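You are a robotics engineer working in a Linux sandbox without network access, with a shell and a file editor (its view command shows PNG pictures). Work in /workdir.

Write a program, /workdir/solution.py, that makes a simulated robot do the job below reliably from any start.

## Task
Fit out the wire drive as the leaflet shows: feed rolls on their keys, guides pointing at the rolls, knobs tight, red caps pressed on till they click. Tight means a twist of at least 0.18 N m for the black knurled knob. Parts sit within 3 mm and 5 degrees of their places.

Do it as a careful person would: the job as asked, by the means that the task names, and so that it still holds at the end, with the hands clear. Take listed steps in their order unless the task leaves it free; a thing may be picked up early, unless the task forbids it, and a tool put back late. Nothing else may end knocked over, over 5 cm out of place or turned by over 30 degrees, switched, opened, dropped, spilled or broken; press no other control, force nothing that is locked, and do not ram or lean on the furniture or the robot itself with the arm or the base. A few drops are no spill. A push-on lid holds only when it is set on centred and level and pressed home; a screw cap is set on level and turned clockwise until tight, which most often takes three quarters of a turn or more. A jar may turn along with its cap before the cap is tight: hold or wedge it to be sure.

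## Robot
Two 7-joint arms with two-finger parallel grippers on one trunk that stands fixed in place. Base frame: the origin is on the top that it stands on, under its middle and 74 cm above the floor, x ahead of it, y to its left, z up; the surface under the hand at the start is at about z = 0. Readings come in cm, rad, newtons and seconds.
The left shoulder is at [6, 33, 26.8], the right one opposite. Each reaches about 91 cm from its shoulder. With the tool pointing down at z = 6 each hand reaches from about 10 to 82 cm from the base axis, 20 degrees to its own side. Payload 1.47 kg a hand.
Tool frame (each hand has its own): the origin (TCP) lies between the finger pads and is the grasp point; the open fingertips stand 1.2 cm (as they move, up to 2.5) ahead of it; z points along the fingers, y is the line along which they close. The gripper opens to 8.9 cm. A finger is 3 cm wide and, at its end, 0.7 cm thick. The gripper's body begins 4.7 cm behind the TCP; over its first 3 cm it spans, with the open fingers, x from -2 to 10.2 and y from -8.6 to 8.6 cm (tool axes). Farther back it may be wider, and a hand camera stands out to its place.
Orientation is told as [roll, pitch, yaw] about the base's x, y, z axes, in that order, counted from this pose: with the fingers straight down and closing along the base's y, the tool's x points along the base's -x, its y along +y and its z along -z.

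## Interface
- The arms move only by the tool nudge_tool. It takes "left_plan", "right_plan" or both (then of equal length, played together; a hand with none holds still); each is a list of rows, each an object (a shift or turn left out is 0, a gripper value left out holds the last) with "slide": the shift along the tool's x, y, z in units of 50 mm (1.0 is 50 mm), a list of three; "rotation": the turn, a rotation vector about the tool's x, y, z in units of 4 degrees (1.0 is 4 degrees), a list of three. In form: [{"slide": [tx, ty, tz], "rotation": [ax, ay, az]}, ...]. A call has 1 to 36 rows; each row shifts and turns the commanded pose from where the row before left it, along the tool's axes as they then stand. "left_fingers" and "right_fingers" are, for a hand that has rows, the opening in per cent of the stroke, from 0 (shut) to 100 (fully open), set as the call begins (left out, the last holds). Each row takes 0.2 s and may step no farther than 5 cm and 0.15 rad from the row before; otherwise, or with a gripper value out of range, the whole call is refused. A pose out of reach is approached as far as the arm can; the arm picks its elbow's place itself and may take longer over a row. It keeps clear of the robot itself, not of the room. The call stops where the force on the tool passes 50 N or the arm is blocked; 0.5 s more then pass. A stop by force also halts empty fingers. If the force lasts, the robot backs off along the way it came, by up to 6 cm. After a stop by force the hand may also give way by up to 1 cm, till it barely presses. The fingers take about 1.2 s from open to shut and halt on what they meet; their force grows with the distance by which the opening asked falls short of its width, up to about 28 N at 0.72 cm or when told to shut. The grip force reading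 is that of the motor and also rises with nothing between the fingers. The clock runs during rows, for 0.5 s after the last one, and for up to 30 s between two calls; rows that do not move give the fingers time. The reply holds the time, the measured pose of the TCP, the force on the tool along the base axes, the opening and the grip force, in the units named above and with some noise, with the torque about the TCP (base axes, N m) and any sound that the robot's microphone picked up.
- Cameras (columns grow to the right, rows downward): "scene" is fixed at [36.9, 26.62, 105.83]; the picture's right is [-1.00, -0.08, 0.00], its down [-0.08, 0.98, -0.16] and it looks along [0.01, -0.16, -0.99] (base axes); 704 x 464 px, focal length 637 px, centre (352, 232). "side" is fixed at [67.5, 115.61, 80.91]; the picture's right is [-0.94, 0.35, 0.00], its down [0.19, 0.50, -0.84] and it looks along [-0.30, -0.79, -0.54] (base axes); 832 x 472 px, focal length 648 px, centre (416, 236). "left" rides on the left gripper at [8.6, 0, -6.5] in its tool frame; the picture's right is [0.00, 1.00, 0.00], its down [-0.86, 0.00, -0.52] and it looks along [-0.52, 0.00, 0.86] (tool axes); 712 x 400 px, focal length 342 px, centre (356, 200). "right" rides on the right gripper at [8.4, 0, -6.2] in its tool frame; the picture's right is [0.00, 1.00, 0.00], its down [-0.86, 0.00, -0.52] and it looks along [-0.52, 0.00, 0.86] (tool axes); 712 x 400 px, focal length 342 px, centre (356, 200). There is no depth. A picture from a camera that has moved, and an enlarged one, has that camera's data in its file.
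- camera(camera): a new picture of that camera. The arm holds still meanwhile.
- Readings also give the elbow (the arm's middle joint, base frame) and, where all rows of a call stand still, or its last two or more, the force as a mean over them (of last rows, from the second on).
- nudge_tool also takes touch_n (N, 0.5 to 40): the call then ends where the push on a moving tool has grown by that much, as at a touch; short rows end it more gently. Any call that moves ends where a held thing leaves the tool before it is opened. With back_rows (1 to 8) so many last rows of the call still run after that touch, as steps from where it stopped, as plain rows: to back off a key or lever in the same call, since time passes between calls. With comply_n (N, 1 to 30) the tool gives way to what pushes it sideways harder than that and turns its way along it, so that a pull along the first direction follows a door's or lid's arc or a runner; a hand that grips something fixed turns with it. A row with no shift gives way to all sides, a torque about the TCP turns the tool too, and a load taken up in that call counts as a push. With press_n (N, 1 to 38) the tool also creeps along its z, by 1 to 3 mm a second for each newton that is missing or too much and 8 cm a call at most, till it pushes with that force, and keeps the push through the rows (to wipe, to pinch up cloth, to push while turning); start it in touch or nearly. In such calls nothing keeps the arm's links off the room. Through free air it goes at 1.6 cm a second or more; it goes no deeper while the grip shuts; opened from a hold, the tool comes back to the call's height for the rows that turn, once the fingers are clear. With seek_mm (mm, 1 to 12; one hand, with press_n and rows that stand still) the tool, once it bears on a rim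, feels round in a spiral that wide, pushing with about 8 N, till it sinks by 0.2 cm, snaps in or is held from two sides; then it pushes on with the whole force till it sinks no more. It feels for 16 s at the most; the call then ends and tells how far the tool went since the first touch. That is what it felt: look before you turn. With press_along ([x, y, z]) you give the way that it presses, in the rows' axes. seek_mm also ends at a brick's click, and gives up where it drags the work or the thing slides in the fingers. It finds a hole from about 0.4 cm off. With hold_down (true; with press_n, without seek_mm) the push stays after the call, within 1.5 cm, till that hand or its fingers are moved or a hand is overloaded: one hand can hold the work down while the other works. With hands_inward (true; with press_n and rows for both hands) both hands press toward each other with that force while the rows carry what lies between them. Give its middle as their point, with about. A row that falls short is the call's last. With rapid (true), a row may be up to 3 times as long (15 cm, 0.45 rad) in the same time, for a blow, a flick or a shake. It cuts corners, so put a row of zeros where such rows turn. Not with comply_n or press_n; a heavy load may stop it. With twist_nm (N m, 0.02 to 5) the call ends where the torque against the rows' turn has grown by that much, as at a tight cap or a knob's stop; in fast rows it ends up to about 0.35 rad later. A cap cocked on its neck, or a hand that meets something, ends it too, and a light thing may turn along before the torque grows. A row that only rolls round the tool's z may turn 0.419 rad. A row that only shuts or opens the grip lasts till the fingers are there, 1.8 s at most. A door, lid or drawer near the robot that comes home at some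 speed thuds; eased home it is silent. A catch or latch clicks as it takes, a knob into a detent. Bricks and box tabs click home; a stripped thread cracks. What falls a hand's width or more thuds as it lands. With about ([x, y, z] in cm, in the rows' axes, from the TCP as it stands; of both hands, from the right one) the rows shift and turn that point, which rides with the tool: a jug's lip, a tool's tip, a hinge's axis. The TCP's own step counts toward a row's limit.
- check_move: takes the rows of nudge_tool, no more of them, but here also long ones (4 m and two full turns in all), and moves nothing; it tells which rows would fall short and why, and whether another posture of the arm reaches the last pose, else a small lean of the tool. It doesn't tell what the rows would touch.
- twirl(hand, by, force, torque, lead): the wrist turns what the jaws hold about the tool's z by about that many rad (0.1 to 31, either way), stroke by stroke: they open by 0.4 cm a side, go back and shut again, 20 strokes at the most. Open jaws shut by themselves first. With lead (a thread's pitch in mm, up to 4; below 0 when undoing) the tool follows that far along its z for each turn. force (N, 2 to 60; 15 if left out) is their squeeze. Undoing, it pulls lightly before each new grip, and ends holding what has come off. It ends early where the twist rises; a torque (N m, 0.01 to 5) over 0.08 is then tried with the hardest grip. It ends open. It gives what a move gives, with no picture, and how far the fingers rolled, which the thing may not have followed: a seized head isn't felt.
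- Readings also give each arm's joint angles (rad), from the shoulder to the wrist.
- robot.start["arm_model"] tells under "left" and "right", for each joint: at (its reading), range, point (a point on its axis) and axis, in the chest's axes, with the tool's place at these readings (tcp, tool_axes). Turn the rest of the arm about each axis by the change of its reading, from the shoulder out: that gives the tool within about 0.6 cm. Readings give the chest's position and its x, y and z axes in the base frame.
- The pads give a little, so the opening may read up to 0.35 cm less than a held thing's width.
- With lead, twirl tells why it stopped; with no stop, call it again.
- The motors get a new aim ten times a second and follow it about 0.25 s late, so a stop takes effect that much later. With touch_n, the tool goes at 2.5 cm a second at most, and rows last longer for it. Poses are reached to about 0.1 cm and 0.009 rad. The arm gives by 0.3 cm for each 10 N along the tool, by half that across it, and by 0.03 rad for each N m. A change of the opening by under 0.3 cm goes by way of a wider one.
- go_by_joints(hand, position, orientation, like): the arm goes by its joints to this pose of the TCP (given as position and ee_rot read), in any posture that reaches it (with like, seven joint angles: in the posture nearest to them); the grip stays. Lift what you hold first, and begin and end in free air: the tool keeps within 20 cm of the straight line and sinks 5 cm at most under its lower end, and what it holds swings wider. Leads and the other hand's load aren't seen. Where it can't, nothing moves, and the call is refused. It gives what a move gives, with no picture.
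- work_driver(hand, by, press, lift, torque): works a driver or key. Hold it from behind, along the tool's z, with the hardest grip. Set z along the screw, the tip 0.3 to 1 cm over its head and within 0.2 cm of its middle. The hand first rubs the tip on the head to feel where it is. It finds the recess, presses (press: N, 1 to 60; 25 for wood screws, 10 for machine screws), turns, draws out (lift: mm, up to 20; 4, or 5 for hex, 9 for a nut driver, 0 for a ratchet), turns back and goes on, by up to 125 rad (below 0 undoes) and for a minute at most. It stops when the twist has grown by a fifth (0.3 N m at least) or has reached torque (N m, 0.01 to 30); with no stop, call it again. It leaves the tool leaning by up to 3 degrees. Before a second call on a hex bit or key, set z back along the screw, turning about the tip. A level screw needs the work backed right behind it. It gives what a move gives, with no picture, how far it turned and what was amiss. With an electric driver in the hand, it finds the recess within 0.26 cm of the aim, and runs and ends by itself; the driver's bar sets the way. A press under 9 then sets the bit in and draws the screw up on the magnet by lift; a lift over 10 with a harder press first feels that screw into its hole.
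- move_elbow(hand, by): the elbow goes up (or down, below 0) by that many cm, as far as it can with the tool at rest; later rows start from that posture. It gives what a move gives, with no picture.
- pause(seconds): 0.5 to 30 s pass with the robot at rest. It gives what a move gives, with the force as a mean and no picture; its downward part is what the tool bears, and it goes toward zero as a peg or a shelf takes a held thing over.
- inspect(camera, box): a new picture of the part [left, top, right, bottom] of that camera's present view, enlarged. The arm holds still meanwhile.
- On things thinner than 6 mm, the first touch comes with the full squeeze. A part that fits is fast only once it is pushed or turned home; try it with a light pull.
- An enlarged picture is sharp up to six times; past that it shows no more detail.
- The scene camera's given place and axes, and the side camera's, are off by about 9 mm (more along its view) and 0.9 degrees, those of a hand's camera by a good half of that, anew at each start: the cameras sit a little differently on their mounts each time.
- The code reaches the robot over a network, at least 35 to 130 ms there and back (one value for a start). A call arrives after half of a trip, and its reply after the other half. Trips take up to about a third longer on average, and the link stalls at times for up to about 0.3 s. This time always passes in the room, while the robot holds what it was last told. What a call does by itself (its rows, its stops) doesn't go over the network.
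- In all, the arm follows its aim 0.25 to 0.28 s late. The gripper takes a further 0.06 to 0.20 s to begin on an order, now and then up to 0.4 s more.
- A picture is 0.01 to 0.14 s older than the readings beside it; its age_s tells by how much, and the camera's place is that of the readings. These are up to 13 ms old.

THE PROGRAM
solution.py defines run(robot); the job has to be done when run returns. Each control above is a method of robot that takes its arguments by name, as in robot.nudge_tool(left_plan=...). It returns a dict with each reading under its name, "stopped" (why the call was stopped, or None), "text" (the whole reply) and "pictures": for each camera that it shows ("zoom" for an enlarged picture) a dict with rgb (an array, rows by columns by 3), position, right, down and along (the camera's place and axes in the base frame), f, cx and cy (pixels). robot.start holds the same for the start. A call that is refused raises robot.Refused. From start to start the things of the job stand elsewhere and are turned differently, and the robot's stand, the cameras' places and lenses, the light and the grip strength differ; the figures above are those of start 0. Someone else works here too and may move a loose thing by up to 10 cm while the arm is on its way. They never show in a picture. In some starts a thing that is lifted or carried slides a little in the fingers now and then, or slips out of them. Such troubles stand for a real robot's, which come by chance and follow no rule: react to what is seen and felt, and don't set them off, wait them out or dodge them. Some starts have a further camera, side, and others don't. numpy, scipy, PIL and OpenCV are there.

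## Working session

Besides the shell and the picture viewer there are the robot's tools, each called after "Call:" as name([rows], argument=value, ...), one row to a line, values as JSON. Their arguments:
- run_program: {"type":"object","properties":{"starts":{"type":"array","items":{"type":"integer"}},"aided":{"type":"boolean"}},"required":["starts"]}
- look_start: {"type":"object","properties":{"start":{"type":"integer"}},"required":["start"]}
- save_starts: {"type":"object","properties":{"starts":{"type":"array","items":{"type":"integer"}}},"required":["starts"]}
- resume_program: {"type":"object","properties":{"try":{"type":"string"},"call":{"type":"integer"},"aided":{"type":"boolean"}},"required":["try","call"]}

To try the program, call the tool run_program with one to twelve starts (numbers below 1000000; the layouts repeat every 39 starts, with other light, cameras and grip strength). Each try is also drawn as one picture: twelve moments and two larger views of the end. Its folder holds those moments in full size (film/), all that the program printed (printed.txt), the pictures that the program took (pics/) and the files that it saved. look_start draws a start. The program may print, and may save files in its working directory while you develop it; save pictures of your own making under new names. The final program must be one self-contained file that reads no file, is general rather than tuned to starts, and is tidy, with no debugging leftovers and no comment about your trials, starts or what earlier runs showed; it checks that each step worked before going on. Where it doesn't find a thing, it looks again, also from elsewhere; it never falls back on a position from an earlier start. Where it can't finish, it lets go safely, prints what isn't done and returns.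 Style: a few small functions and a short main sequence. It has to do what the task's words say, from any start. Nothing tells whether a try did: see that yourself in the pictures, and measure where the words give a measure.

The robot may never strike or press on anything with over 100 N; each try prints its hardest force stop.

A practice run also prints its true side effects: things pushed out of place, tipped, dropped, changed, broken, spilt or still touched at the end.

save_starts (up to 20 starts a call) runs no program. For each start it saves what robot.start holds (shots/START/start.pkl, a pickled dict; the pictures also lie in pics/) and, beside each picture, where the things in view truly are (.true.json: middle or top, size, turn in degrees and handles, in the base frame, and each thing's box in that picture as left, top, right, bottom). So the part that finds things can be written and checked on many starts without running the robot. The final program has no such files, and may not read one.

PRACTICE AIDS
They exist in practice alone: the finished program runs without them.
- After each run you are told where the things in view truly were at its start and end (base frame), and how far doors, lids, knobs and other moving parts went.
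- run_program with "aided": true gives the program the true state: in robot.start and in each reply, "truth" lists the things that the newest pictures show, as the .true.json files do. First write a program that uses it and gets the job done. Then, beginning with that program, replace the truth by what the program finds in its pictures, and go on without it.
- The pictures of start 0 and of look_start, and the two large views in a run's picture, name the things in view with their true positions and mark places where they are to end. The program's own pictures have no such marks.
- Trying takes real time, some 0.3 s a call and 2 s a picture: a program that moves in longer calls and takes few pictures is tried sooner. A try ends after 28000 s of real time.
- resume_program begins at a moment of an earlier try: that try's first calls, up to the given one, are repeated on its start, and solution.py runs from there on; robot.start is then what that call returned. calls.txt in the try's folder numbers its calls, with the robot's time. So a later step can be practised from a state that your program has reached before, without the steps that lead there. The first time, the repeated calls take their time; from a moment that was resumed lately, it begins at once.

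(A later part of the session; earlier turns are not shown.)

```bash
cd /workdir; cat src/e_vision.py src/f_things.py
```

```text
# ---------------------------------------------------------------- pictures

class View:
    """A picture in logarithmic colours, with its camera's pose and lens, the table's colour and what is in the way."""

    def __init__(self, shade, T, f, centre, table=None, blockers=()):
        self.shade, self.T, self.f, self.centre, self.table, self.blockers = shade, T, f, centre, table, list(blockers)
        self.eye, self.size = T[:3, 3], np.array(shade.shape[1::-1])

    @staticmethod
    def of(picture, T=None, blockers=()):
        if T is None:
            T = pose(*picture["position"])
            T[:3, :3] = Rotation.from_matrix(np.transpose([picture[k] for k in ("right", "down", "along")])).as_matrix()
        centre = np.array([picture["cx"], picture["cy"]]) - 0.5
        return View(np.log(np.float32(picture["rgb"]) + 8), T, picture["f"], centre, None, blockers)

    def project(self, points):
        q = (points - self.eye) @ self.T[:3, :3]
        return q[..., :2] / np.maximum(q[..., 2:], 0.1) * self.f + self.centre

    def onto(self, pixels, z):
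        """Where the rays through the pixels meet the level z."""
        rays = (pixels - self.centre) / self.f @ self.T[:3, :2].T + self.T[:3, 2]
        return self.eye + rays * (z - self.eye[2]) / np.minimum(rays[..., 2:], -1e-3)

    def scale(self, point):
        """Pixels for each cm at the point."""
        return self.f / max((point - self.eye) @ self.T[:3, 2], 1)

    def shows(self, points):
        pixels = self.project(points)
        return ((pixels > 3) & (pixels < self.size - 4)).all(-1)

    def pixels(self):
        return np.stack(np.meshgrid(*map(np.arange, self.size)), -1)

    def blocked(self, solids, z):
        """For each pixel, whether a solid hides the level z."""
        coarse = hidden(solids + self.blockers, self.eye, self.onto(self.pixels()[1::4, 1::4], z))
        return cv2.resize(np.float32(coarse), self.size.tolist()) > 0.1

    def at(self, pixels):
        return cv2.remap(self.shade, np.float32(pixels), None, cv2.INTER_LINEAR, borderMode=cv2.BORDER_REPLICATE)

    def patch(self, point, half, scale):
        """The part of the picture round the point, at so many pixels for each cm."""
        zoom, size = scale / self.scale(point), int(2 * half * scale)
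        shift = size / 2 - zoom * self.project(point)
        shade = cv2.GaussianBlur(self.shade, (0, 0), 0.4 / zoom) if zoom < 0.8 else self.shade
        shade = cv2.warpAffine(shade, np.c_[zoom * np.eye(2), shift], (size, size), borderMode=cv2.BORDER_REPLICATE)
        return View(shade, self.T, self.f * zoom, self.centre * zoom + shift, self.table, self.blockers)

    @cached_property
    def tones(self):
        """How far each pixel is red, green, yellow, dark, grey or like the table."""
        r, g, b = np.moveaxis(cv2.GaussianBlur(self.shade, (0, 0), 1) - np.float32(self.table), -1, 0)
        red, green, yellow, dark, blue = np.clip([(r - g - 0.3 - 0.4 * np.maximum(g - b, 0)) / 0.2, (g - r - 0.28) / 0.2,
                                                  (g - b - 0.15) / 0.2, (-np.maximum(r, g) - 0.5) / 0.3,
                                                  (b - r - 0.04) / 0.07], 0, 1)
        plain = 1 - np.maximum.reduce([red, green, yellow])
        return np.array([red, green, yellow * np.clip((r - g + 0.1) / 0.1, 0, 1) * (1 - red), dark * plain,
                         blue * plain * (1 - dark), (1 - blue) * plain * (1 - dark)])

    @cached_property
    def edges(self):
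        """How near each pixel is to an edge, for eight directions."""
        smooth = cv2.GaussianBlur(self.shade, (0, 0), 0.7)
        du, dv = cv2.Sobel(smooth, -1, 1, 0) / 8, cv2.Sobel(smooth, -1, 0, 1) / 8
        total, layers = norm(np.hypot(du, dv), axis=-1) + 1e-6, []
        for angle in circle(8) / 2:
            across = norm(du * np.float32(np.cos(angle)) + dv * np.float32(np.sin(angle)), axis=-1)
            layers.append(cv2.GaussianBlur(across / (across + 0.04) * (across / total) ** 4, (0, 0), 0.8))
        return np.array(layers)


def outline(view, shape, T, edges):
    """The chosen edge points of the shape at T, and the directions across these edges in the picture."""
    points = apply(T, shape.points[edges])
    along = unit(view.project(points + 0.01 * shape.tangents[edges] @ T[:3, :3].T) - view.project(points))
    return points, along[:, ::-1] * [1, -1]


def match(view, shape, poses, shifts, blockers=(), tone_weight=0.0):
    """Try each pose at each shift; the best one and its score."""
    def score(layers, which, points):
        u, v = np.moveaxis(np.clip(view.project(points + shifts[:, None]) + 0.5, 0, view.size - 1).astype(int), -1, 0)
        return layers[which, v, u].sum(1) / (len(points) + 2)

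    best = poses[0], 0.0
    for T in poses:
        edges, faces = shape.seen(T, view.eye, [*blockers, *view.blockers])
        points, across = outline(view, shape, T, edges)
        directions = np.round(np.arctan2(across[:, 1], across[:, 0]) * 8 / pi).astype(int) % 8
        scores = (1 - tone_weight) * score(view.edges, directions, points)
        if tone_weight:
            scores += tone_weight * score(view.tones, shape.tones[faces], apply(T, shape.spots[faces]))
        if scores.max() > best[1]:
            best = pose(*shifts[scores.argmax()]) @ T, scores.max()
    return best


def settle(errors, spread, tolerance, rounds=4):
    """The values, each within about its spread of zero, that bring most of the errors within the tolerance."""
    x = np.zeros(len(spread))
    for _ in range(rounds):
        e = errors(x * spread)
        J = np.transpose([errors((x + 1e-4 * step) * spread) - e for step in np.eye(len(x))]) / 1e-4
        weighted = J.T * 40 / len(e) / (tolerance ** 2 + e ** 2)
        x -= np.linalg.solve(weighted @ J + np.eye(len(x)), weighted @ e + x)
    return x * spread


@dataclass
class Fit:
    """A shape's pose, the share of its edges that the picture bears out, and where it shows them."""
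    pose: np.ndarray
    support: float = 0.0
    count: int = 0
    points: np.ndarray = None
    pixels: np.ndarray = None
    across: np.ndarray = None

    def errors(self, view, T):
        """How far the edges of the shape at T lie from those in the picture, in cm."""
        return ((view.project(apply(T, self.points)) - self.pixels) * self.across).sum(1) / view.scale(self.pose[:3, 3])


def refine(view, shape, start, spread, blockers=(), axes=ORIGIN, reaches=(0.25, 0.15, 0.08, 0.06)):
    """Draw the shape's edges onto the picture's, moving it by about spread (x, y, z, rx, ry, rz in the axes)."""
    frame = axes.copy()
    frame[:3, 3] = apply(start, shape.spots.mean(0))
    scale, fit = view.scale(frame[:3, 3]), Fit(start)

    def moved(x):
        return frame @ pose(*x) @ inv(frame) @ start

    for reach in reaches:
        edges = shape.seen(fit.pose, view.eye, [*blockers, *view.blockers])[0] & view.shows(apply(fit.pose, shape.points))
        if edges.sum() < 12:
            return Fit(start)
        points, across = outline(view, shape, fit.pose, edges)
        steps = span(max(reach * scale, 1.5) + 2, 0.5)
        lines = view.project(points)[:, None] + steps[:, None] * across[:, None]
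        slope = 2 * norm(ndimage.gaussian_filter1d(view.at(lines), max(1.6, scale / 30), axis=1, order=1), axis=2)
        left, middle, right = slope[:, 2:-4], slope[:, 3:-3], slope[:, 4:-2]
        peaks = (middle > left) & (middle >= right) & (middle > 0.025 / max(1, scale / 40))
        k = (peaks * np.sqrt(middle) * np.exp(-(steps[3:-3] / steps[-3]) ** 2)).argmax(1)
        i = np.flatnonzero(peaks[np.arange(len(k)), k])
        if len(i) < 10:
            return Fit(start)
        a, b, c = left[i, k[i]], middle[i, k[i]], right[i, k[i]]
        pixels = lines[i, k[i] + 3] + (0.25 * (a - c) / (a - 2 * b + c))[:, None] * across[i]
        fit = Fit(fit.pose, 0, edges.sum(), shape.points[edges][i], pixels, across[i])
        fit.pose = moved(settle(lambda x: fit.errors(view, moved(x)), np.array(spread), reach / 3))
        fit.support = (np.abs(fit.errors(view, fit.pose)) < 0.04 + 0.5 / scale).sum() / edges.sum()
    return fit


# ---------------------------------------------------------------- the drive and its parts
# The drive's frame lies on its plate, with x from IN to OUT and y toward the motor.

PLATE = 7.8
TIGHT = 0.26  # N m on a knob, of which 0.18 are needed
TABLE_TOP = box(ORIGIN, (-200, 200), (-200, 200), (-50, 0))
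SHAFTS = [pose(x, -1.9) for x in (-3.4, 3.4)]
AXLES = [pose(x, 1.9) for x in (-3.4, 3.4)]
SOCKETS = [pose(x) for x in (-7.8, 0, 7.8)]
DRIVE = Shape(*[(hole(0.75, 0.555, T @ pose(z=-0.07), 4), DARK) for T in SOCKETS],
              *[(lathe([(0, 0), (r, 0), (r, 0.2), (r - 0.02, 0.25), (r - 0.07, 0.27), (0, 0.27)], T), DARK)
                for r, posts in ((1.19, SHAFTS), (0.99, AXLES)) for T in posts], spacing=0.18)
RACK = pose(20, 7, -PLATE)
LEAN = pose(rx=-0.52)
# The leaflet's drawings: how far across and up the sheet, and how dark.
DRAWINGS = [(-15.3, 22.3, 2), (-5.2, 21.3, 1), (4.8, 21.3, 1), (15, 21.3, 1), (-15.3, 12.3, 1), (-5.2, 12.3, 1),
            (4.8, 10.5, 0.7), (-10, 4.3, 2), (10, 3, 2)]


def pins(drive):
    return ([post(drive @ T, 0.5, (0.3, 3.25)) for T in AXLES] + [post(drive @ T, 0.7, (0.3, 1.45)) for T in SHAFTS]
            + [post(drive @ T, 0.3, (1.45, 2.6)) for T in SHAFTS])


@dataclass(eq=False)
class Kind:
    """A kind of part. Its frame lies in the middle of its foot, and x points to its nose or keyway."""
    name: str
    shape: Shape
    solids: list
    rests: list  # how it can lie on the table, upright first
    pinches: list  # where the pads may close along y, and the width there
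    spins: int  # how many equal pinches there are round its z axis
    twins: int  # how many turns about its z axis fit the drive equally

    @property
    def size(self):
        """How far it stands out from its middle."""
        return norm(self.shape.points - Part(self, ORIGIN).middle, axis=1).max()

    def balls(self, T):
        """Points on its surface when it stands at T."""
        return np.pad(apply(T, self.shape.spots[::2]), ((0, 0), (0, 1)))


@dataclass(eq=False)
class Part:
    kind: Kind
    pose: np.ndarray
    quality: float = 1.0  # 0 for one that is in doubt
    leaning: bool = False

    @property
    def middle(self):
        return apply(self.pose, inv(self.kind.solids[0][0])[:3, 3])

    @property
    def foot(self):
        """The level of its lowest point."""
        return apply(self.pose, self.kind.shape.points)[:, 2].min()

    def solids(self):
        return placed(self.kind.solids, self.pose)


def round_kind(name, tones, radius, height, pinch, profile, twins=24):
    rests = [ORIGIN, pose(0, height / 2, radius, rx=pi / 2)] + [pose(z=height, rx=pi)] * (height > radius)
    return Kind(name, Shape((lathe(profile), tones)), [post(ORIGIN, radius, (0, height))], rests,
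                [(pose(z=pinch), 2 * radius)], 24, twins)


def roll(name, tones, bore, twins):
    profile = [(bore, 0.6), (bore, 0), (1.08, 0), (1.79, 0), (1.79, 1.19), (1.08, 1.19), (bore, 1.19), (bore, 0.6)]
    return round_kind(name, tones, 1.8, 1.2, 0.75, profile, twins)


def guide(name, tone, *profiles, twins=1):
    """A block on its peg, with a nose or funnel ahead and behind."""
    ends = [(profile, pose(z=1.88, ry=side * pi / 2)) for profile, side in zip(profiles, (1, -1))]
    shape = Shape((brick(0.7, 0.5, (0, 1)), tone), (brick(0.99, 0.69, (1.01, 3.59)), tone),
                  *[(lathe(profile, T, 12), tone) for profile, T in ends])
    solids = [box(ORIGIN, (-1, 1), (-0.7, 0.7), (0, 3.6))] + [post(T, p[0][0] + 0.1, (1, p[-1][1])) for p, T in ends]
    rests = [ORIGIN, pose(0, 1.8, 0.7, rx=pi / 2), pose(0, -1.8, 0.7, rx=-pi / 2), pose(z=3.6, rx=pi)]
    pinches = [(pose(z=2.0), 1.4), (pose(z=3.1), 1.4), (pose(z=3.1, rz=pi / 2), 2.0),
               (pose(z=1.8, rx=pi / 2), 3.6), (pose(z=1.8, rx=-pi / 2), 3.6)]
    return Kind(name, shape, solids, rests, pinches, 2, twins)


NOSE = [(0.4, 1), (0.4, 2.1), (0.16, 3), (0, 3)]
SHORT_NOSE = [(0.4, 1), (0.4, 1.3), (0.16, 2.2), (0, 2.2)]
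FUNNEL = [(0.4, 1), (0.68, 2.2), (0, 2.2)]
FEED_ROLL = roll("feed roll", GREY, 0.76, 1)
PRESSURE_ROLL = roll("pressure roll", [YELLOW, YELLOW, DARK, DARK, DARK, YELLOW, YELLOW], 0.56, 24)
INLET = guide("green guide", GREEN, NOSE, FUNNEL)
MIDDLE = guide("white guide", GREY, SHORT_NOSE, SHORT_NOSE, twins=2)
OUTLET = guide("brass guide", YELLOW, NOSE)
KNOB = round_kind("knob", DARK, 1.3, 2.6, 1.85,
                  [(0, 0), (0.98, 0), (0.98, 1.1), (1.25, 1.1), (1.25, 2.4), (1.13, 2.6), (0, 2.6)])
CAP = round_kind("cap", RED, 0.9, 1.5, 0.8, [(0, 1), (0.55, 1), (0.55, 0), (0.9, 0), (0.9, 1.28), (0.7, 1.5), (0, 1.5)])
BRIDGE = Kind("bridge",
              Shape((brick(4.59, 0.89, (0, 1)), YELLOW), *[(hole(0.54, 0.54, pose(x, 0, 1)), DARK) for x in (-3.4, 3.4)]),
              [box(ORIGIN, (-4.6, 4.6), (-0.9, 0.9), (0, 1))], [ORIGIN, pose(0, 0.5, 0.9, rx=pi / 2)],
              [(pose(x, 0, 0.7), 1.8) for x in (0, 2.75, -2.75)], 2, 2)
KINDS = [FEED_ROLL, PRESSURE_ROLL, INLET, MIDDLE, OUTLET, KNOB, BRIDGE, CAP]
# The leaflet's steps: each part, and where its foot comes to rest in the drive's frame.
JOB = ([(FEED_ROLL, T @ pose(z=0.28)) for T in SHAFTS] + [(PRESSURE_ROLL, T @ pose(z=0.28)) for T in AXLES]
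       + [(INLET, SOCKETS[0] @ pose(z=-1)), (MIDDLE, SOCKETS[1] @ pose(z=-1)), (OUTLET, SOCKETS[2] @ pose(z=-1, rz=pi))]
       + [(KNOB, T @ pose(z=1.48)) for T in SHAFTS] + [(BRIDGE, pose(0, 1.9, 1.48))]
       + [(CAP, T @ pose(z=2.48)) for T in AXLES])
```

```bash
cd /workdir; cat src/g_bench.py src/h_find.py
```

```text
# ---------------------------------------------------------------- the bench

class Camera:
    """A camera whose pose is given with each look, since the one in its pictures is a little off."""

    def __init__(self, robot, name):
        self.robot, self.name, self.first = robot, name, View.of(robot.start["pictures"][name])

    def field(self, T):
        """What the camera takes in from the pose T."""
        return View(self.first.shade, T, self.first.f, self.first.centre)

    def look(self, T, point=None, half=3.0, blockers=()):
        """A new picture from the pose T, enlarged round the point if one is given."""
        if point is None:
            return View.of(self.robot.camera(camera=self.name)["pictures"][self.name], T, blockers)
        view = self.field(T)
        size = view.size * np.clip(2 * half * view.scale(point) / view.size[1], 1 / 6, 1)
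        corner = np.clip(view.project(point) - size / 2, 0, view.size - size)
        picture = self.robot.inspect(camera=self.name, box=[int(edge) for edge in (*corner, *(corner + size))])
        return View.of(picture["pictures"]["zoom"], T, blockers)


class Hand(Arm):
    """An arm with its camera, and what it holds."""

    def __init__(self, robot, name):
        super().__init__(robot, name)
        self.camera, self.hold, self.table = Camera(robot, name), None, None
        self.mount = inv(self.tool) @ self.camera.first.T

    @property
    def holding(self):
        return self.hold is not None and self.opening > self.hold.width - 0.5

    def look(self, point=None, half=3.0):
        return self.camera.look(self.tool @ self.mount, point, half, placed(finger_solids(self.opening), self.tool))

    def viewpoints(self, point, away, yaws, pitches):
        """Tool poses from which the camera looks at the point."""
        back = pose(*-apply(self.mount, (0, 0, away)))
        return np.array([pose(*point, 0, pitch, yaw) @ DOWN @ back for yaw, pitch in product(yaws, pitches)])


class Bench:
    """What is known of the table and the things on it; one hand works there and the other stands aside."""

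    def __init__(self, robot):
        self.scene, self.hand, self.other = Camera(robot, "scene"), Hand(robot, "left"), Hand(robot, "right")
        self.drive, self.leaflet, self.loose, self.fitted = None, None, [], []
        self.chance = np.random.default_rng(0)

    def fixtures(self):
        """What stands fixed on the table, and the wall behind it. An unseen leaflet may stand anywhere in its row."""
        D = self.drive
        slope, width = (D @ pose(0, 9, -PLATE), 40) if self.leaflet is None else (self.leaflet, 21.5)
        return TRUNK + [box(D, (-10.8, 10.8), (-5, 5), (-PLATE, 0)), box(D, (-11, 11), (-6, 6), (-PLATE, -7.1)),
                        post(D @ pose(z=-3.9, rx=-pi / 2), 2.9, (4, 14)),
                        box(D @ RACK, (-5.2, 5.2), (-2.4, 2.4), (0, 1.3)),
                        box(slope @ LEAN, (-width, width), (-0.3, 15), (0, 31.5)),
                        box(D, (-200, 200), (42, 99), (-20, 200))]

    def screens(self):
        """What may hide a loose part from the working hand's camera."""
        fitted = [solid for part in self.fitted for solid in part.solids()]
        return self.fixtures() + pins(self.drive) + fitted + self.hand.column + self.other.column

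    def solids(self, but=None):
        """Everything that the working hand has to keep clear of, the table first."""
        parts = [solid for part in self.loose + self.fitted if part is not but for solid in part.solids()]
        return [TABLE_TOP] + self.fixtures() + pins(self.drive) + parts + self.other.solids()

    def missing(self):
        found = Counter(part.kind for part in self.loose + self.fitted if part.quality)
        return list(Counter(kind for kind, _ in JOB) - found)

    def swapped(self):
        """The bench as it would be with the other hand at work."""
        bench = copy(self)
        bench.hand, bench.other = self.other, self.hand
        return bench

    def travel(self, q):
        """Take the working arm to the joint angles; a posture that it fails to reach is shunned from then on."""
        hand = self.hand
        balls = hand_balls(hand.opening, hand.hold and hand.hold.balls())
        hand.shunned.append(q)
        for _ in range(5):
            if all(hand.swing(via) for via in route(hand, hand.q, q, self.solids(), balls, self.chance)):
                hand.shunned.pop()
                return
        raise Failed(f"the {hand.name} arm does not take the posture that is needed")

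    def visit(self, goals, costs=0.0):
        """Take the empty hand to the handiest of the goals; False if it can reach none."""
        hand, solids = self.hand, self.solids()
        cost, q = postures_for(hand, solids, goals, goals)
        cost = np.where(gap(solids + hand.guard, goals, hand_balls(hand.opening)) > 1.5, cost + costs, np.inf)
        for i in np.argsort(cost)[:min(3, np.isfinite(cost).sum())]:
            try:
                self.travel(q[i])
            except Failed as failure:
                note("Trying another way:", failure)
                continue
            hand.rest()
            return True
        return False

    def park(self):
        """Fold the working arm up over its foot, side on to the drive if there is room for that."""
        hand, solids = self.hand, self.solids()
        if hand.parked is None:
            q = np.array([[turn, *FOLDED, hand.q[6]] for turn in span(2.8, 0.1)])
            tools = hand.forward(q)
            room = np.minimum(hand.link_gap(solids, q), gap(solids, tools, hand_balls(hand.opening)))
            facing = unit(tools[:, :2, 3] - hand.foot[:2, 3]) @ unit(self.drive[:2, 3] - hand.foot[:2, 3])
            hand.parked = q[np.argmin(np.abs(facing) + 0.2 * np.abs(q[:, 0] - hand.q[0]) - np.minimum(room, 2.5))]
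        self.travel(hand.parked)

    def change_hands(self):
        self.park()
        self.hand, self.other = self.other, self.hand


# ---------------------------------------------------------------- finding the drive

def drive_guesses(view):
    """Poses at which the picture looks most like the plate, with its dark sockets and collars."""
    x, y = np.meshgrid(span(10, 0.25), span(4.25, 0.25))
    collars = np.hypot(np.abs(x) - 3.4, np.abs(y) - 1.9)
    sockets = (np.abs((x + 3.9) % 7.8 - 3.9) < 0.75) & (np.abs(y) < 0.56)
    pattern = cv2.GaussianBlur(np.float32(1 - sockets - (collars < 1.1) + 0.7 * (collars < 0.55)), (0, 0), 0.8)
    level = np.stack([*np.meshgrid(span(50, 0.25), span(50, 0.25)), np.zeros((401, 401))], -1)
    middle, guesses = view.onto(view.centre, PLATE), []
    for yaw in circle(45) / 2:
        T = pose(*middle, rz=yaw)
        top = cv2.GaussianBlur(view.at(view.project(apply(T, level))).mean(2), (0, 0), 0.6)
        _, score, _, (column, row) = cv2.minMaxLoc(cv2.matchTemplate(top, pattern, cv2.TM_CCOEFF_NORMED))
        guesses.append((score, T @ pose(column * 0.25 - 40, row * 0.25 - 45.75)))
    guesses = [T for _, T in sorted(guesses, key=lambda guess: -guess[0])]
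    return [T for i, T in enumerate(guesses) if all(apart(T, earlier) > 5 for earlier in guesses[:i])][:3]


def fit_drive(view, guess, doubt, spread):
    turns = [guess @ pose(rz=turn) for turn in span(0.08, 0.04)]
    shifts = grid(span(doubt, 0.25), span(doubt, 0.25), span(spread[2], 0.8))
    T = match(view.patch(guess[:3, 3], 12 + doubt, 5), DRIVE, turns, shifts, pins(guess))[0]
    return refine(view, DRIVE, T, spread, pins(T), reaches=(0.4, 0.3, 0.2, 0.1, 0.07, 0.05))


def find_drive(bench):
    """Look for the drive with the scene camera; draw the arms in and aside where they hide it."""
    scene = bench.scene
    for aside in (0, 12, -24, None):
        for guess in drive_guesses(scene.look(scene.first.T)):
            view = scene.look(scene.first.T, guess[:3, 3], 12)
            fit = max((fit_drive(view, guess @ pose(rz=turn), 0.75, (1, 1, 0, 0, 0, 0.1)) for turn in (0, pi)),
                      key=lambda fit: fit.support)
            note("drive", fit.support)
            if fit.support > 0.5:
                return fit.pose
        for hand in (bench.hand, bench.other) if aside is not None else ():
            x, y = hand.tool[:2, 3] - hand.foot[:2, 3]
            inward = min(0, 28 - np.hypot(x, y))
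            hand.glide(pose(*apply(pose(rz=np.arctan2(y, x)), (inward, aside, 3))) @ hand.tool, 1, touch_n=8)
    raise Failed("the drive was not found")


def fit_leaflet(view, drive):
    """The pose of the leaflet's foot at which its dark drawings best fit the picture, and how well they do."""
    sheet = grid(span(19.5, 1.5), [0], 14 + span(13.5, 1.5))
    ink = sum(dark * np.exp(-((sheet[:, 0] - x) / 4) ** 2 - ((sheet[:, 2] - z) / 2.7) ** 2) for x, z, dark in DRAWINGS)
    ink = unit(ink - ink.mean())
    best = drive @ pose(0, 19, -PLATE)
    grey, cm = view.shade.mean(2), view.scale(apply(best @ LEAN, (0, 0, 14)))
    grey[view.blocked([], 0)] = np.median(grey)
    darkness = np.clip(cv2.GaussianBlur(grey, (0, 0), 4 * cm) - cv2.GaussianBlur(grey, (0, 0), 0.9 * cm), -0.2, 0.4)
    for half, step, turn in ((21, 1.4, 0.45), (1.5, 0.3, 0.08)):
        tries = []
        shifts = grid(span(half, step), span(0.7 * half, 0.7 * step), [0])
        for yaw in span(turn, turn / 7):
            points = apply(best @ pose(rz=yaw) @ LEAN, sheet) + (shifts @ best[:3, :3].T)[:, None]
            seen = cv2.remap(darkness, np.float32(view.project(points)), None, cv2.INTER_LINEAR)
            scores = unit(seen - seen.mean(1, keepdims=True)) @ ink
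            tries.append((scores.max(), best @ pose(*shifts[scores.argmax()], rz=yaw)))
        score, best = max(tries, key=lambda tried: tried[0])
    return best @ pose(y=-0.9), score


def find_leaflet(bench):
    """Look for the leaflet behind the drive, so as to keep clear of it."""
    hand, fits, turns = bench.hand, [], span(0.6, 0.3)
    for across, away in ((0, 42), (-8, 48), (8, 48), (0, 36)):
        goals = hand.viewpoints(apply(bench.drive, (across, 24, 0)), away, yaw_of(bench.drive) + pi / 2 + turns,
                                (0, -0.2, 0.2))
        if bench.visit(goals, np.repeat(np.abs(turns), 3)):
            fits.append(fit_leaflet(hand.look(), bench.drive))
            note("leaflet", *fits[-1])
            if fits[-1][1] > 0.66 or any(apart(fits[-1][0], earlier) < 2.5 for earlier, _ in fits[:-1]):
                return fits[-1][0]
    raise Failed("the leaflet was not found")


def calibrate(bench):
    """Look at the drive from all sides, and solve for the camera's place on the hand and the drive's pose."""
    hand, sights, leeway = bench.hand, [], span(0.45, 0.15)
    for n, yaw in enumerate(yaw_of(bench.drive) + pi / 2 + np.r_[circle(6), circle(6) + 0.5]):
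        if n >= 6 and len(sights) >= 5:
            break
        seen = [fit.pose[:3, 3] for _, fit in sights]
        bench.drive[:2, 3] = np.mean(seen or [bench.drive[:3, 3]], 0)[:2]
        aim = bench.drive[:3, 3] + apply(pose(rz=yaw), (0, 3 * (-1) ** len(sights), 0))
        if bench.visit(hand.viewpoints(aim, 17.5, yaw + leeway, (0, 0.25)),
                       np.add.outer(3 * np.abs(leeway), (0, 0.5)).ravel()):
            view = hand.look(bench.drive[:3, 3], 7.5)
            fit = fit_drive(view, bench.drive, 3 if sights else 6, (1, 1, 2.4, 0.05, 0.05, 0.1))
            if fit.support > 0.6:
                sights.append((view, fit))
    if len(sights) < 4:
        raise Failed(f"the {hand.name} camera has not seen enough of the drive")

    def drive(x):
        return bench.drive @ pose(x[6], x[7], rz=x[8])

    def errors(x):
        return np.concatenate([fit.errors(view, view.T @ inv(view.T @ pose(*x[:6])) @ drive(x)) for view, fit in sights])

    x = settle(errors, np.array([1, 1, 2, 0.03, 0.03, 0.03, 3, 3, 0.1]), 0.04, 12)
    note("calibration", x, np.median(np.abs(errors(x))), [round(fit.support, 2) for _, fit in sights])
    if np.median(np.abs(errors(x))) > 0.05:
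        raise Failed(f"the {hand.name} camera's pictures of the drive disagree")
    hand.mount, bench.drive = hand.mount @ pose(*x[:6]), drive(x)
    return sights


def find_key(sights, shaft):
    """The angle at which the brass key stands on the shaft."""
    angles = circle(360)
    key = np.r_[grid([0.9], span(0.1, 0.05), (0.5, 0.7, 0.9)), grid((0.78, 0.85), span(0.1, 0.05), [1.1])]
    points = np.array([apply(shaft @ pose(rz=angle), key) for angle in angles])
    score, weight = 0.0, 0.1
    for view, fit in sights:
        r, _, b = view.at(view.project(apply(fit.pose, points))).mean(1).T
        x, y, _ = apply(inv(fit.pose @ shaft), view.eye)
        facing = np.cos(angles - np.arctan2(y, x)).clip(0) ** 2
        score, weight = score + facing * (r - b - np.median(r - b)), weight + facing
    score = ndimage.gaussian_filter1d(score / weight, 4, mode="wrap")
    if score.max() < 0.2:
        raise Failed("a shaft's key was not found")
    return angles[score.argmax()]


# ---------------------------------------------------------------- finding the parts

SURE = 0.63  # the share of a part's edges that a picture has to bear out


def look_at_table(bench, point=None, half=3.0):
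    """A picture of the working hand, with the colour of the open table in it."""
    hand = bench.hand
    view = hand.look(point, half)
    pixels = view.pixels()[::10, ::10]
    ground = view.onto(pixels, 0.05)
    free = ((np.abs(apply(inv(bench.drive), ground)[..., :2]) < (45, 28)).all(-1)
            & ~hidden(bench.screens() + view.blockers, view.eye, ground))
    if free.sum() > 100 or hand.table is None:
        colours = view.at(pixels)[free if free.sum() > 100 else free | True]
        hand.table = np.median(colours[:, 1]) + np.median(colours - colours[:, 1:2], 0)
    view.table = hand.table
    return view


def patches(view, screens, near):
    """Tone and place of each patch on the table that may be a part."""
    ground = view.onto(view.pixels(), 1.0)
    free = ~view.blocked(screens, 0.4) & (norm(ground - near, axis=-1) < 60) & (norm(ground - view.eye, axis=-1) < 65)
    tones, cm = view.tones.copy(), view.scale(view.onto(view.centre, 0))
    blue = cv2.GaussianBlur(view.shade[..., 2] - view.shade[..., 0], (0, 0), 0.15 * cm)
    table = free * tones[TABLE] + 1e-3
    blue -= cv2.GaussianBlur(blue * table, (0, 0), 2 * cm) / cv2.GaussianBlur(table, (0, 0), 2 * cm)
    tones[GREY] = (blue > 0.06) * (tones[GREY] + tones[TABLE])
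    for tone in range(TABLE):
        labels, _ = ndimage.label(ndimage.binary_opening((tones[tone] > 0.5) & free, iterations=1 + int(cm / 12)))
        for label, window in enumerate(ndimage.find_objects(labels), 1):
            points = ground[window][labels[window] == label]
            if 0.6 < len(points) / view.scale(points.mean(0)) ** 2 < 45:
                yield tone, points.mean(0)


def turned_about(view, part):
    """Whether the colours in the picture bear a guide out better when it is turned end for end."""
    if part.kind not in (INLET, OUTLET):
        return False
    shape, small, covers = part.kind.shape, view.patch(part.middle, 4.5, 12), []
    weight = (small.tones[shape.tones[0]] - 0.5) * ~small.blocked([], part.middle[2])
    for T in (part.pose, part.pose @ pose(rz=pi)):
        mask = np.zeros(weight.shape, np.uint8)
        for quad in small.project(apply(T, shape.quads)):
            cv2.fillConvexPoly(mask, np.int32(quad.round()), 1)
        covers.append((weight * mask).sum())
    note("  turned", covers)
    return covers[1] > covers[0]


def examine(view, kind, poses, doubt, screens, leaning=False):
    """The part of this kind that best fits the picture, within doubt of one of the poses."""
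    middle, shape = Part(kind, poses[0]).middle, kind.shape
    around = middle + grid(span(4, 1), span(4, 1), [0.6])
    screens = [solid for solid in screens + view.blockers if hidden([solid], view.eye, around).any()]
    view = View(view.shade, view.T, view.f, view.centre, view.table, screens)
    small = view.patch(middle, doubt + kind.size + 1.5, 9)
    T, score = match(small, shape, poses, grid(span(doubt, 0.15), span(doubt, 0.15), [0]), (), 0.35)
    if score < 0.3:
        return Part(kind, T, 0.0)
    tip, turn = 0.2 * leaning, 0.2 * (kind.spins == 2 or abs(T[2, 2]) < 0.9)
    spread, reaches = (0.5, 0.5, tip, tip, tip, turn), (0.3, 0.2, 0.1, 0.06)
    fit = refine(view, shape, T, spread, reaches=reaches)
    if turned_about(view, Part(kind, fit.pose)):
        fit = refine(view, shape, fit.pose @ pose(rz=pi), spread, reaches=reaches)
    faces = shape.seen(fit.pose, view.eye, screens)[1]
    u, v = np.clip(small.project(apply(fit.pose, shape.spots[faces])) + 0.5, 0, small.size - 1).astype(int).T
    tone = small.tones[shape.tones[faces], v, u].sum() / (faces.sum() + 1)
    shown = fit.count / shape.seen(fit.pose, view.eye)[0].sum()
    contrast = match(small, shape, [fit.pose], np.zeros((1, 3)))[1] / (0.6 if DARK in shape.tones else 0.3)
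    note("  examined", kind.name, fit.pose, score, fit.support, tone, shown, contrast)
    return Part(kind, fit.pose, fit.support * min(1, tone / 0.6) * min(1, shown / 0.65) * min(1, contrast), leaning)


def leans(part):
    """Poses in which the part is tipped up to any side, with its lowest point on the same level."""
    for way, tilt in product(circle(8), (0.2, 0.45, 0.7)):
        hinge = pose(*part.middle, rz=way)
        T = hinge @ pose(rx=tilt) @ inv(hinge) @ part.pose
        yield pose(z=part.foot - Part(part.kind, T).foot) @ T


def identify(bench, view, kinds, point, level=0.0):
    """The part of one of these kinds that best fits the picture at the point: upright, lying or leaning on something."""
    screens, found = bench.screens(), []
    in_rack = (np.abs(apply(inv(bench.drive @ RACK), point)[:2]) < (5, 2)).all()

    def consider(part, handicap):
        room = gap(screens, ORIGIN, part.kind.balls(part.pose))
        afloat = part.leaning and (room > 0.4 or abs(part.foot - level) > 0.4)
        found.append((part.quality - handicap - (afloat or room < -0.25 and not in_rack), part))

    for lying in range(1 if in_rack else 2):
        for kind in kinds if not found or max(score for score, _ in found) < 0.85 else ():
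            for rest in kind.rests[1:] if lying else kind.rests[:1]:
                middle = Part(kind, rest).middle
                x, y, _ = view.onto(view.project(point), level + middle[2])
                yaws = circle(1 if kind.spins > 2 and abs(rest[2, 2]) > 0.9 else int(15 * kind.size))
                poses = [pose(x, y, level + 0.2 * in_rack, rz=yaw) @ pose(*-middle[:2]) @ rest for yaw in yaws]
                consider(examine(view, kind, poses, 1.5, screens), 0.07 * lying)
    for _, part in found[:] if not in_rack and max(score for score, _ in found) < 0.8 else ():
        if part.quality > 0.35 and distance(screens, part.middle[None])[0] < part.kind.size + 0.5:
            part = examine(view, part.kind, list(leans(part)), 0.75, screens, True)
            sight = (part.middle - view.eye) / (part.middle - view.eye)[2]
            consider(examine(view, part.kind, [pose(*sight * (level - part.foot)) @ part.pose], 0.15, screens, True), 0.12)
    quality, part = max(found, key=lambda one: one[0])
    return Part(part.kind, part.pose, quality, part.leaning)


def in_sight(view, screens, points):
    """Whether a part at each of the points would lie wholly in the picture, with its middle in the clear."""
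    around = points[..., None, :] + grid((-2.5, 2.5), (-2.5, 2.5), [1])
    return view.shows(around).all(-1) & ~hidden(screens + view.blockers, view.eye, points)


def notice(bench):
    """Add the missing parts that the hand sees from where it is, after a closer look at each."""
    view = look_at_table(bench)
    guesses = [([kind for kind in KINDS if (kind.shape.tones == tone).mean() > 0.1], point)
               for tone, point in patches(view, bench.screens(), bench.drive[:3, 3])]
    guesses += [((INLET, MIDDLE, OUTLET), slot) for slot in apply(bench.drive @ RACK, grid((-4, 0, 4), [0], [2]))]
    for kinds, point in guesses:
        known = [solid for part in bench.loose for solid in part.solids()]
        if (set(kinds) & set(bench.missing()) and distance(known, point[None])[0] > 0.3
                and in_sight(view, bench.screens(), point)):
            part = identify(bench, look_at_table(bench, point, 1.5 + max(kind.size for kind in kinds)), kinds, point)
            if part.quality > SURE and part.kind in bench.missing() and distance(known, part.middle[None])[0] > 0.3:
                note("found", part.kind.name, part.pose, part.quality)
                bench.loose.append(part)


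def search(bench, near=None, views=12):
    """Look over the table, each time where most is still unseen and first near the given point, till all is found."""
    hand, screens = bench.hand, bench.screens()
    points = apply(bench.drive, grid(span(46, 2), span(32, 2) - 4, [0.8 - PLATE]))
    points = points[distance(screens, points) > 0.8]
    unseen = np.exp(-(norm(points - bench.drive[:3, 3], axis=1) / 30) ** 2)
    if near is not None:
        unseen += 10 * np.exp(-(norm(points[:, :2] - near[:2], axis=1) / 12) ** 2)
    neighbours = np.exp(-(norm(points[:, None] - points, axis=2) / 8) ** 2)

    def seen_from(tool):
        view, blockers = hand.camera.field(tool @ hand.mount), screens + placed(finger_solids(hand.opening), tool)
        return in_sight(view, blockers, points) & (norm(points - view.eye, axis=1) < 45)

    for _ in range(views):
        if not bench.missing():
            return
        best = (neighbours @ unseen).argmax()
        goals = hand.viewpoints(points[best], 30, circle(8) + bench.chance.random(), (0.55, 0.25, -0.1))
        gains = np.array([unseen[seen_from(goal)].sum() for goal in goals])
        if bench.visit(goals, -5 * gains / (gains.max() + 1e-9)):
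            notice(bench)
            unseen[seen_from(hand.tool)] *= 0.2
        unseen *= 1 - 0.5 * neighbours[best]


def search_plate(bench):
    """Look from three sides for a missing part that has fallen on the drive's plate or on the rolls there."""
    hand, screens = bench.hand, bench.screens()
    points = apply(bench.drive, grid(span(9, 2.25), span(4.4, 2.2), (0.6, 2.1)))
    points = points[(distance(screens, points) > 0.4) & (distance(screens, points - (0, 0, 0.7)) < 0)]
    for yaw in yaw_of(bench.drive) + pi / 2 + circle(3):
        if bench.missing() and bench.visit(hand.viewpoints(bench.drive[:3, 3], 24, yaw + span(0.9, 0.3), (0.4, 0.55))):
            view = look_at_table(bench, bench.drive[:3, 3], 9)
            found = [identify(bench, view, bench.missing(), point, point[2] - 0.6)
                     for point in points[in_sight(view, screens, points)]]
            part = max(found, key=lambda part: part.quality, default=None)
            if part and part.quality > SURE:
                note("found on the plate", part.kind.name, part.pose, part.quality)
                bench.loose.append(part)


def find_keyway(view, T):
    """A feed roll's pose with x toward its keyway, a quarter turn from the stamp; one without a stamp lies face down."""
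    over = pose(z=1.2, rx=pi)
    T = T if T[2, 2] > 0 else T @ over
    angles, letters = circle(360), grid(span(0.66, 0.03), span(0.2, 0.04) - 1.24, [1.19])
    stamp = view.at(view.project(np.array([apply(T @ pose(rz=angle), letters) for angle in angles])))
    stamp = stamp.mean(2).reshape(360, -1, 11)
    score = (ndimage.grey_closing(stamp, (1, 7, 5)) - stamp - 0.08).clip(0, 0.12).mean((1, 2))
    note("keyway", score.max())
    if score.max() < 0.016:
        return T @ over
    return T @ pose(rz=angles[ndimage.gaussian_filter1d(score, 2, mode="wrap").argmax()])
```

```bash
cd /workdir; cat src/i_grasp.py
```

```text
# ---------------------------------------------------------------- planning a transfer

PLAY = 0.6  # how much wider than a part the fingers open round it
LIFT, DROP = 1.3, 4.5  # how far the hand goes straight up or down where it takes a part, and where it leaves it
TILTS = [0] + [side * tilt for tilt in (0.25, 0.52, 0.79, 1.05, 1.3, pi / 2, 2.1, 2.36) for side in (1, -1)]


@dataclass
class Transfer:
    """A way of taking a part to a goal: the tool's pose in the part's frame, and the postures at both ends."""
    hand: Hand
    kind: Kind
    grasp: np.ndarray
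    width: float
    goal: np.ndarray
    pick: np.ndarray
    place: np.ndarray
    cost: float

    def balls(self):
        """The part as it rides on the tool."""
        return self.kind.balls(inv(self.grasp))


def on_drive(T):
    return T[2, 3] > PLATE - 2


def lift_for(T):
    return DROP if on_drive(T) else LIFT


def grasps(kind):
    """Cost, width and tool poses of each way to hold the part, the plainest first."""
    ways = []
    for (rank, (pinch, width)), tilt, aside in product(enumerate(kind.pinches), TILTS, (0, 0.6, -0.6, 1.1, -1.1)):
        tool = pinch @ pose(ry=tilt) @ DOWN @ pose(aside, 0, 0.45 - fingertip(width))
        ways.append((0.8 * rank + 4 * abs(tilt) + 1.5 * abs(aside), width,
                     np.array([pose(rz=spin) for spin in circle(kind.spins)]) @ tool))
    return sorted(ways, key=lambda way: way[0])


def backed_off(tool, rise, length=6.0):
    """The tool so far on its way out from the work: straight up by rise, then back along itself."""
    return pose(z=min(rise, length)) @ tool @ pose(z=min(0, rise - length))


def crowding(solids, tools, rise, width):
    """The cost of having the hand so near other things on its way out from each of the tool poses."""
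    cost, fingers, slope = np.full(len(tools), np.inf), finger_balls(width + PLAY), np.abs(tools[:, 2, 1])
    free = (slope < 0.5) & (gap([TABLE_TOP], tools, hand_balls(width)) > 0.12)
    if free.any():
        way = np.array([backed_off(tools[free], rise, length) for length in (0, 0.3, 0.6, 1, 1.5, 2, 3, 4.5, 6)])
        room = np.minimum(gap(solids[1:], way, fingers), gap(solids, way, BODY) - 0.3).min(0)
        cost[free] = np.where(room > 0.08, 3 * np.maximum(0, 0.8 - room), np.inf)
    return cost + 15 * slope


def plan_transfer(bench, part, goals):
    """The best way to take the part straight to one of the goals, or None."""
    hand, kind, solids, best, lowest = bench.hand, part.kind, bench.solids(part), None, np.inf
    poses, rises = [part.pose, *goals], [lift_for(part.pose)] + [DROP] * len(goals)
    unfit = np.where(np.subtract.outer(range(kind.spins), range(kind.spins)) % (kind.spins // kind.twins), np.inf, 0)

    def totals(costs):
        return costs[0][:, None] + costs[1:, None] + unfit

    for plainness, width, tools in grasps(kind)[:1 if kind is KNOB and on_drive(goals[0]) else None]:
        if plainness > lowest - 1.5:
            break
        costs, postures = np.full((len(poses), kind.spins), np.inf), np.zeros((len(poses), kind.spins, 7))
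        for cost, T, rise in zip(costs, poses, rises):
            if T is part.pose or np.isfinite(costs[0]).any():
                cost[:] = crowding(solids + hand.guard + placed(kind.solids[1:], T), T @ tools, rise, width)
        eyes = (backed_off(part.pose @ tools, rises[0]) @ hand.mount)[:, :3, 3]
        costs[0] += 3 * hidden(bench.screens(), part.middle + (0, 0, 0.5), eyes)
        for cost, q, T, rise in zip(costs, postures, poses, rises):
            free = np.isfinite(cost)
            if free.any() and np.isfinite(totals(costs)).any():
                effort, q[free] = postures_for(hand, solids, T @ tools[free], backed_off(T @ tools[free], rise))
                cost[free] += effort
        total = plainness + totals(costs)
        n, i, k = np.unravel_index(total.argmin(), total.shape)
        if total.min() < lowest:
            lowest = total.min()
            best = Transfer(hand, kind, tools[i], width, goals[n] @ tools[k] @ inv(tools[i]), postures[0, i],
                            postures[n + 1, k], lowest + 5 * (not on_drive(goals[n])))
    return best


def free_spot(bench):
    """A place on the table with room all round, within easy reach."""
    points = apply(bench.drive, grid(span(32, 2), span(16, 2), [-PLATE]))
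    room = distance(bench.solids()[1:] + bench.hand.guard, points[:, None] + [(0, 0, 1), (0, 0, 10)], 15)
    reach = np.abs(norm(points - bench.hand.foot[:3, 3], axis=1) - 40)
    return points[np.argmax(np.minimum(room, (8, 15)).sum(1) - 0.2 * reach)]


def plan(bench, part, goal):
    """A transfer straight to the goal, or else to a free spot where the part is easier to take, upright if it can be."""
    kind, spot = part.kind, free_spot(bench)
    turned = [pose(*spot, rz=turn) for turn in circle(6) + bench.chance.random()]
    lying = [T @ rest for rest in kind.rests if abs(rest[2, 2]) < 0.5 for T in turned]
    exact = not part.leaning and (kind is not FEED_ROLL or part.pose[2, 2] > 0.9)
    return (exact and plan_transfer(bench, part, [goal]) or plan_transfer(bench, part, turned) or plan_transfer(
        bench, part, [T for T in lying if plan_transfer(bench, Part(kind, T), [goal])] or lying))


def carrying_cost(bench, part, transfer):
    """How much the way between the transfer's two ends speaks against it: a part is best carried low."""
    hand, balls = bench.hand, hand_balls(transfer.width, transfer.balls())
    try:
        way = route(hand, transfer.pick, transfer.place, bench.solids(part), balls, bench.chance)
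    except Failed:
        return 30
    way = np.array([transfer.pick, *way])
    return 0.15 * max(0, hand.forward(np.linspace(way[:-1], way[1:], 6))[..., 2, 3].max() - 25)


def choose(bench, parts, goal):
    """The handiest of the parts and the transfer for it, if any; with the other hand where that does much better."""
    best, lowest = (parts[0], None), np.inf
    for (trial, handicap), part in product(((bench, 0), (bench.swapped(), 2)), parts):
        transfer = plan(trial, part, goal) if lowest > 4.5 else None
        cost = transfer.cost + handicap + carrying_cost(trial, part, transfer) if transfer else np.inf
        if cost < lowest:
            best, lowest = (part, transfer), cost
    return best


def plan_put_down(bench, hold):
    """Give what the hand holds a new goal, at a free spot on the table."""
    spot, solids = free_spot(bench), bench.solids()
    goals = np.array([pose(*spot, rz=turn) @ rest for rest in hold.kind.rests for turn in circle(12)])
    tools = goals @ hold.grasp
    effort, q = postures_for(bench.hand, solids, tools, backed_off(tools, DROP))
    cost = effort + crowding(solids + bench.hand.guard, tools, DROP, hold.width) + 10 * (goals[:, 2, 2] < 0.9)
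    if np.isinf(cost).all():
        raise Failed(f"there is nowhere to put the {hold.kind.name} down")
    hold.goal, hold.place = goals[cost.argmin()], q[cost.argmin()]


def plan_drag(bench, part):
    """The tool's pose with the shut fingertips on the part, the posture above, and a shift into the open; or None."""
    hand, balls, around = bench.hand, part.kind.balls(part.pose), bench.solids(part)
    solids = around + hand.guard
    shifts = np.array([apply(pose(rz=angle), (length, 0, 0)) for angle in circle(24) for length in (3, 5, 7)])
    ways = np.array([[pose(*shift * share) for share in np.linspace(0, 1, 8)] for shift in shifts])
    room = gap(solids[1:], ways, balls)
    merit = np.where(room.min(1) > np.minimum(room[:, 0] - 0.1, 0.2), room[:, -1] - 0.1 * norm(shifts, axis=1), -np.inf)
    top = pose(*part.middle[:2], balls[:, 2].max())
    tilts, asides = np.array([(tilt, 1.2 * np.sign(tilt) + aside) for tilt in TILTS[:7] for aside in (0, 0.6, -0.6)]).T
    tools = np.array([top @ pose(ry=tilt, rz=yaw) @ DOWN @ pose(aside, 0, -fingertip(0))
                      for tilt, aside in zip(tilts, asides) for yaw in circle(24)])
    plainness = np.repeat(4 * np.abs(tilts) + np.abs(asides), 24) + crowding(solids, tools, LIFT, 0)
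    tools, plainness = tools[np.isfinite(plainness)], plainness[np.isfinite(plainness)]
    for i in np.argsort(-merit)[:min(12, np.isfinite(merit).sum()) if len(tools) else 0]:
        cost = plainness + np.max([crowding(solids, way @ tools, LIFT, 0) for way in ways[i, 1::2]], 0)
        effort, q = postures_for(hand, around, tools, backed_off(tools, LIFT))
        cost += effort + postures_for(hand, around, ways[i, -1] @ tools, tools)[0]
        if np.isfinite(cost).any():
            return tools[cost.argmin()], q[cost.argmin()], shifts[i]
    return None
```

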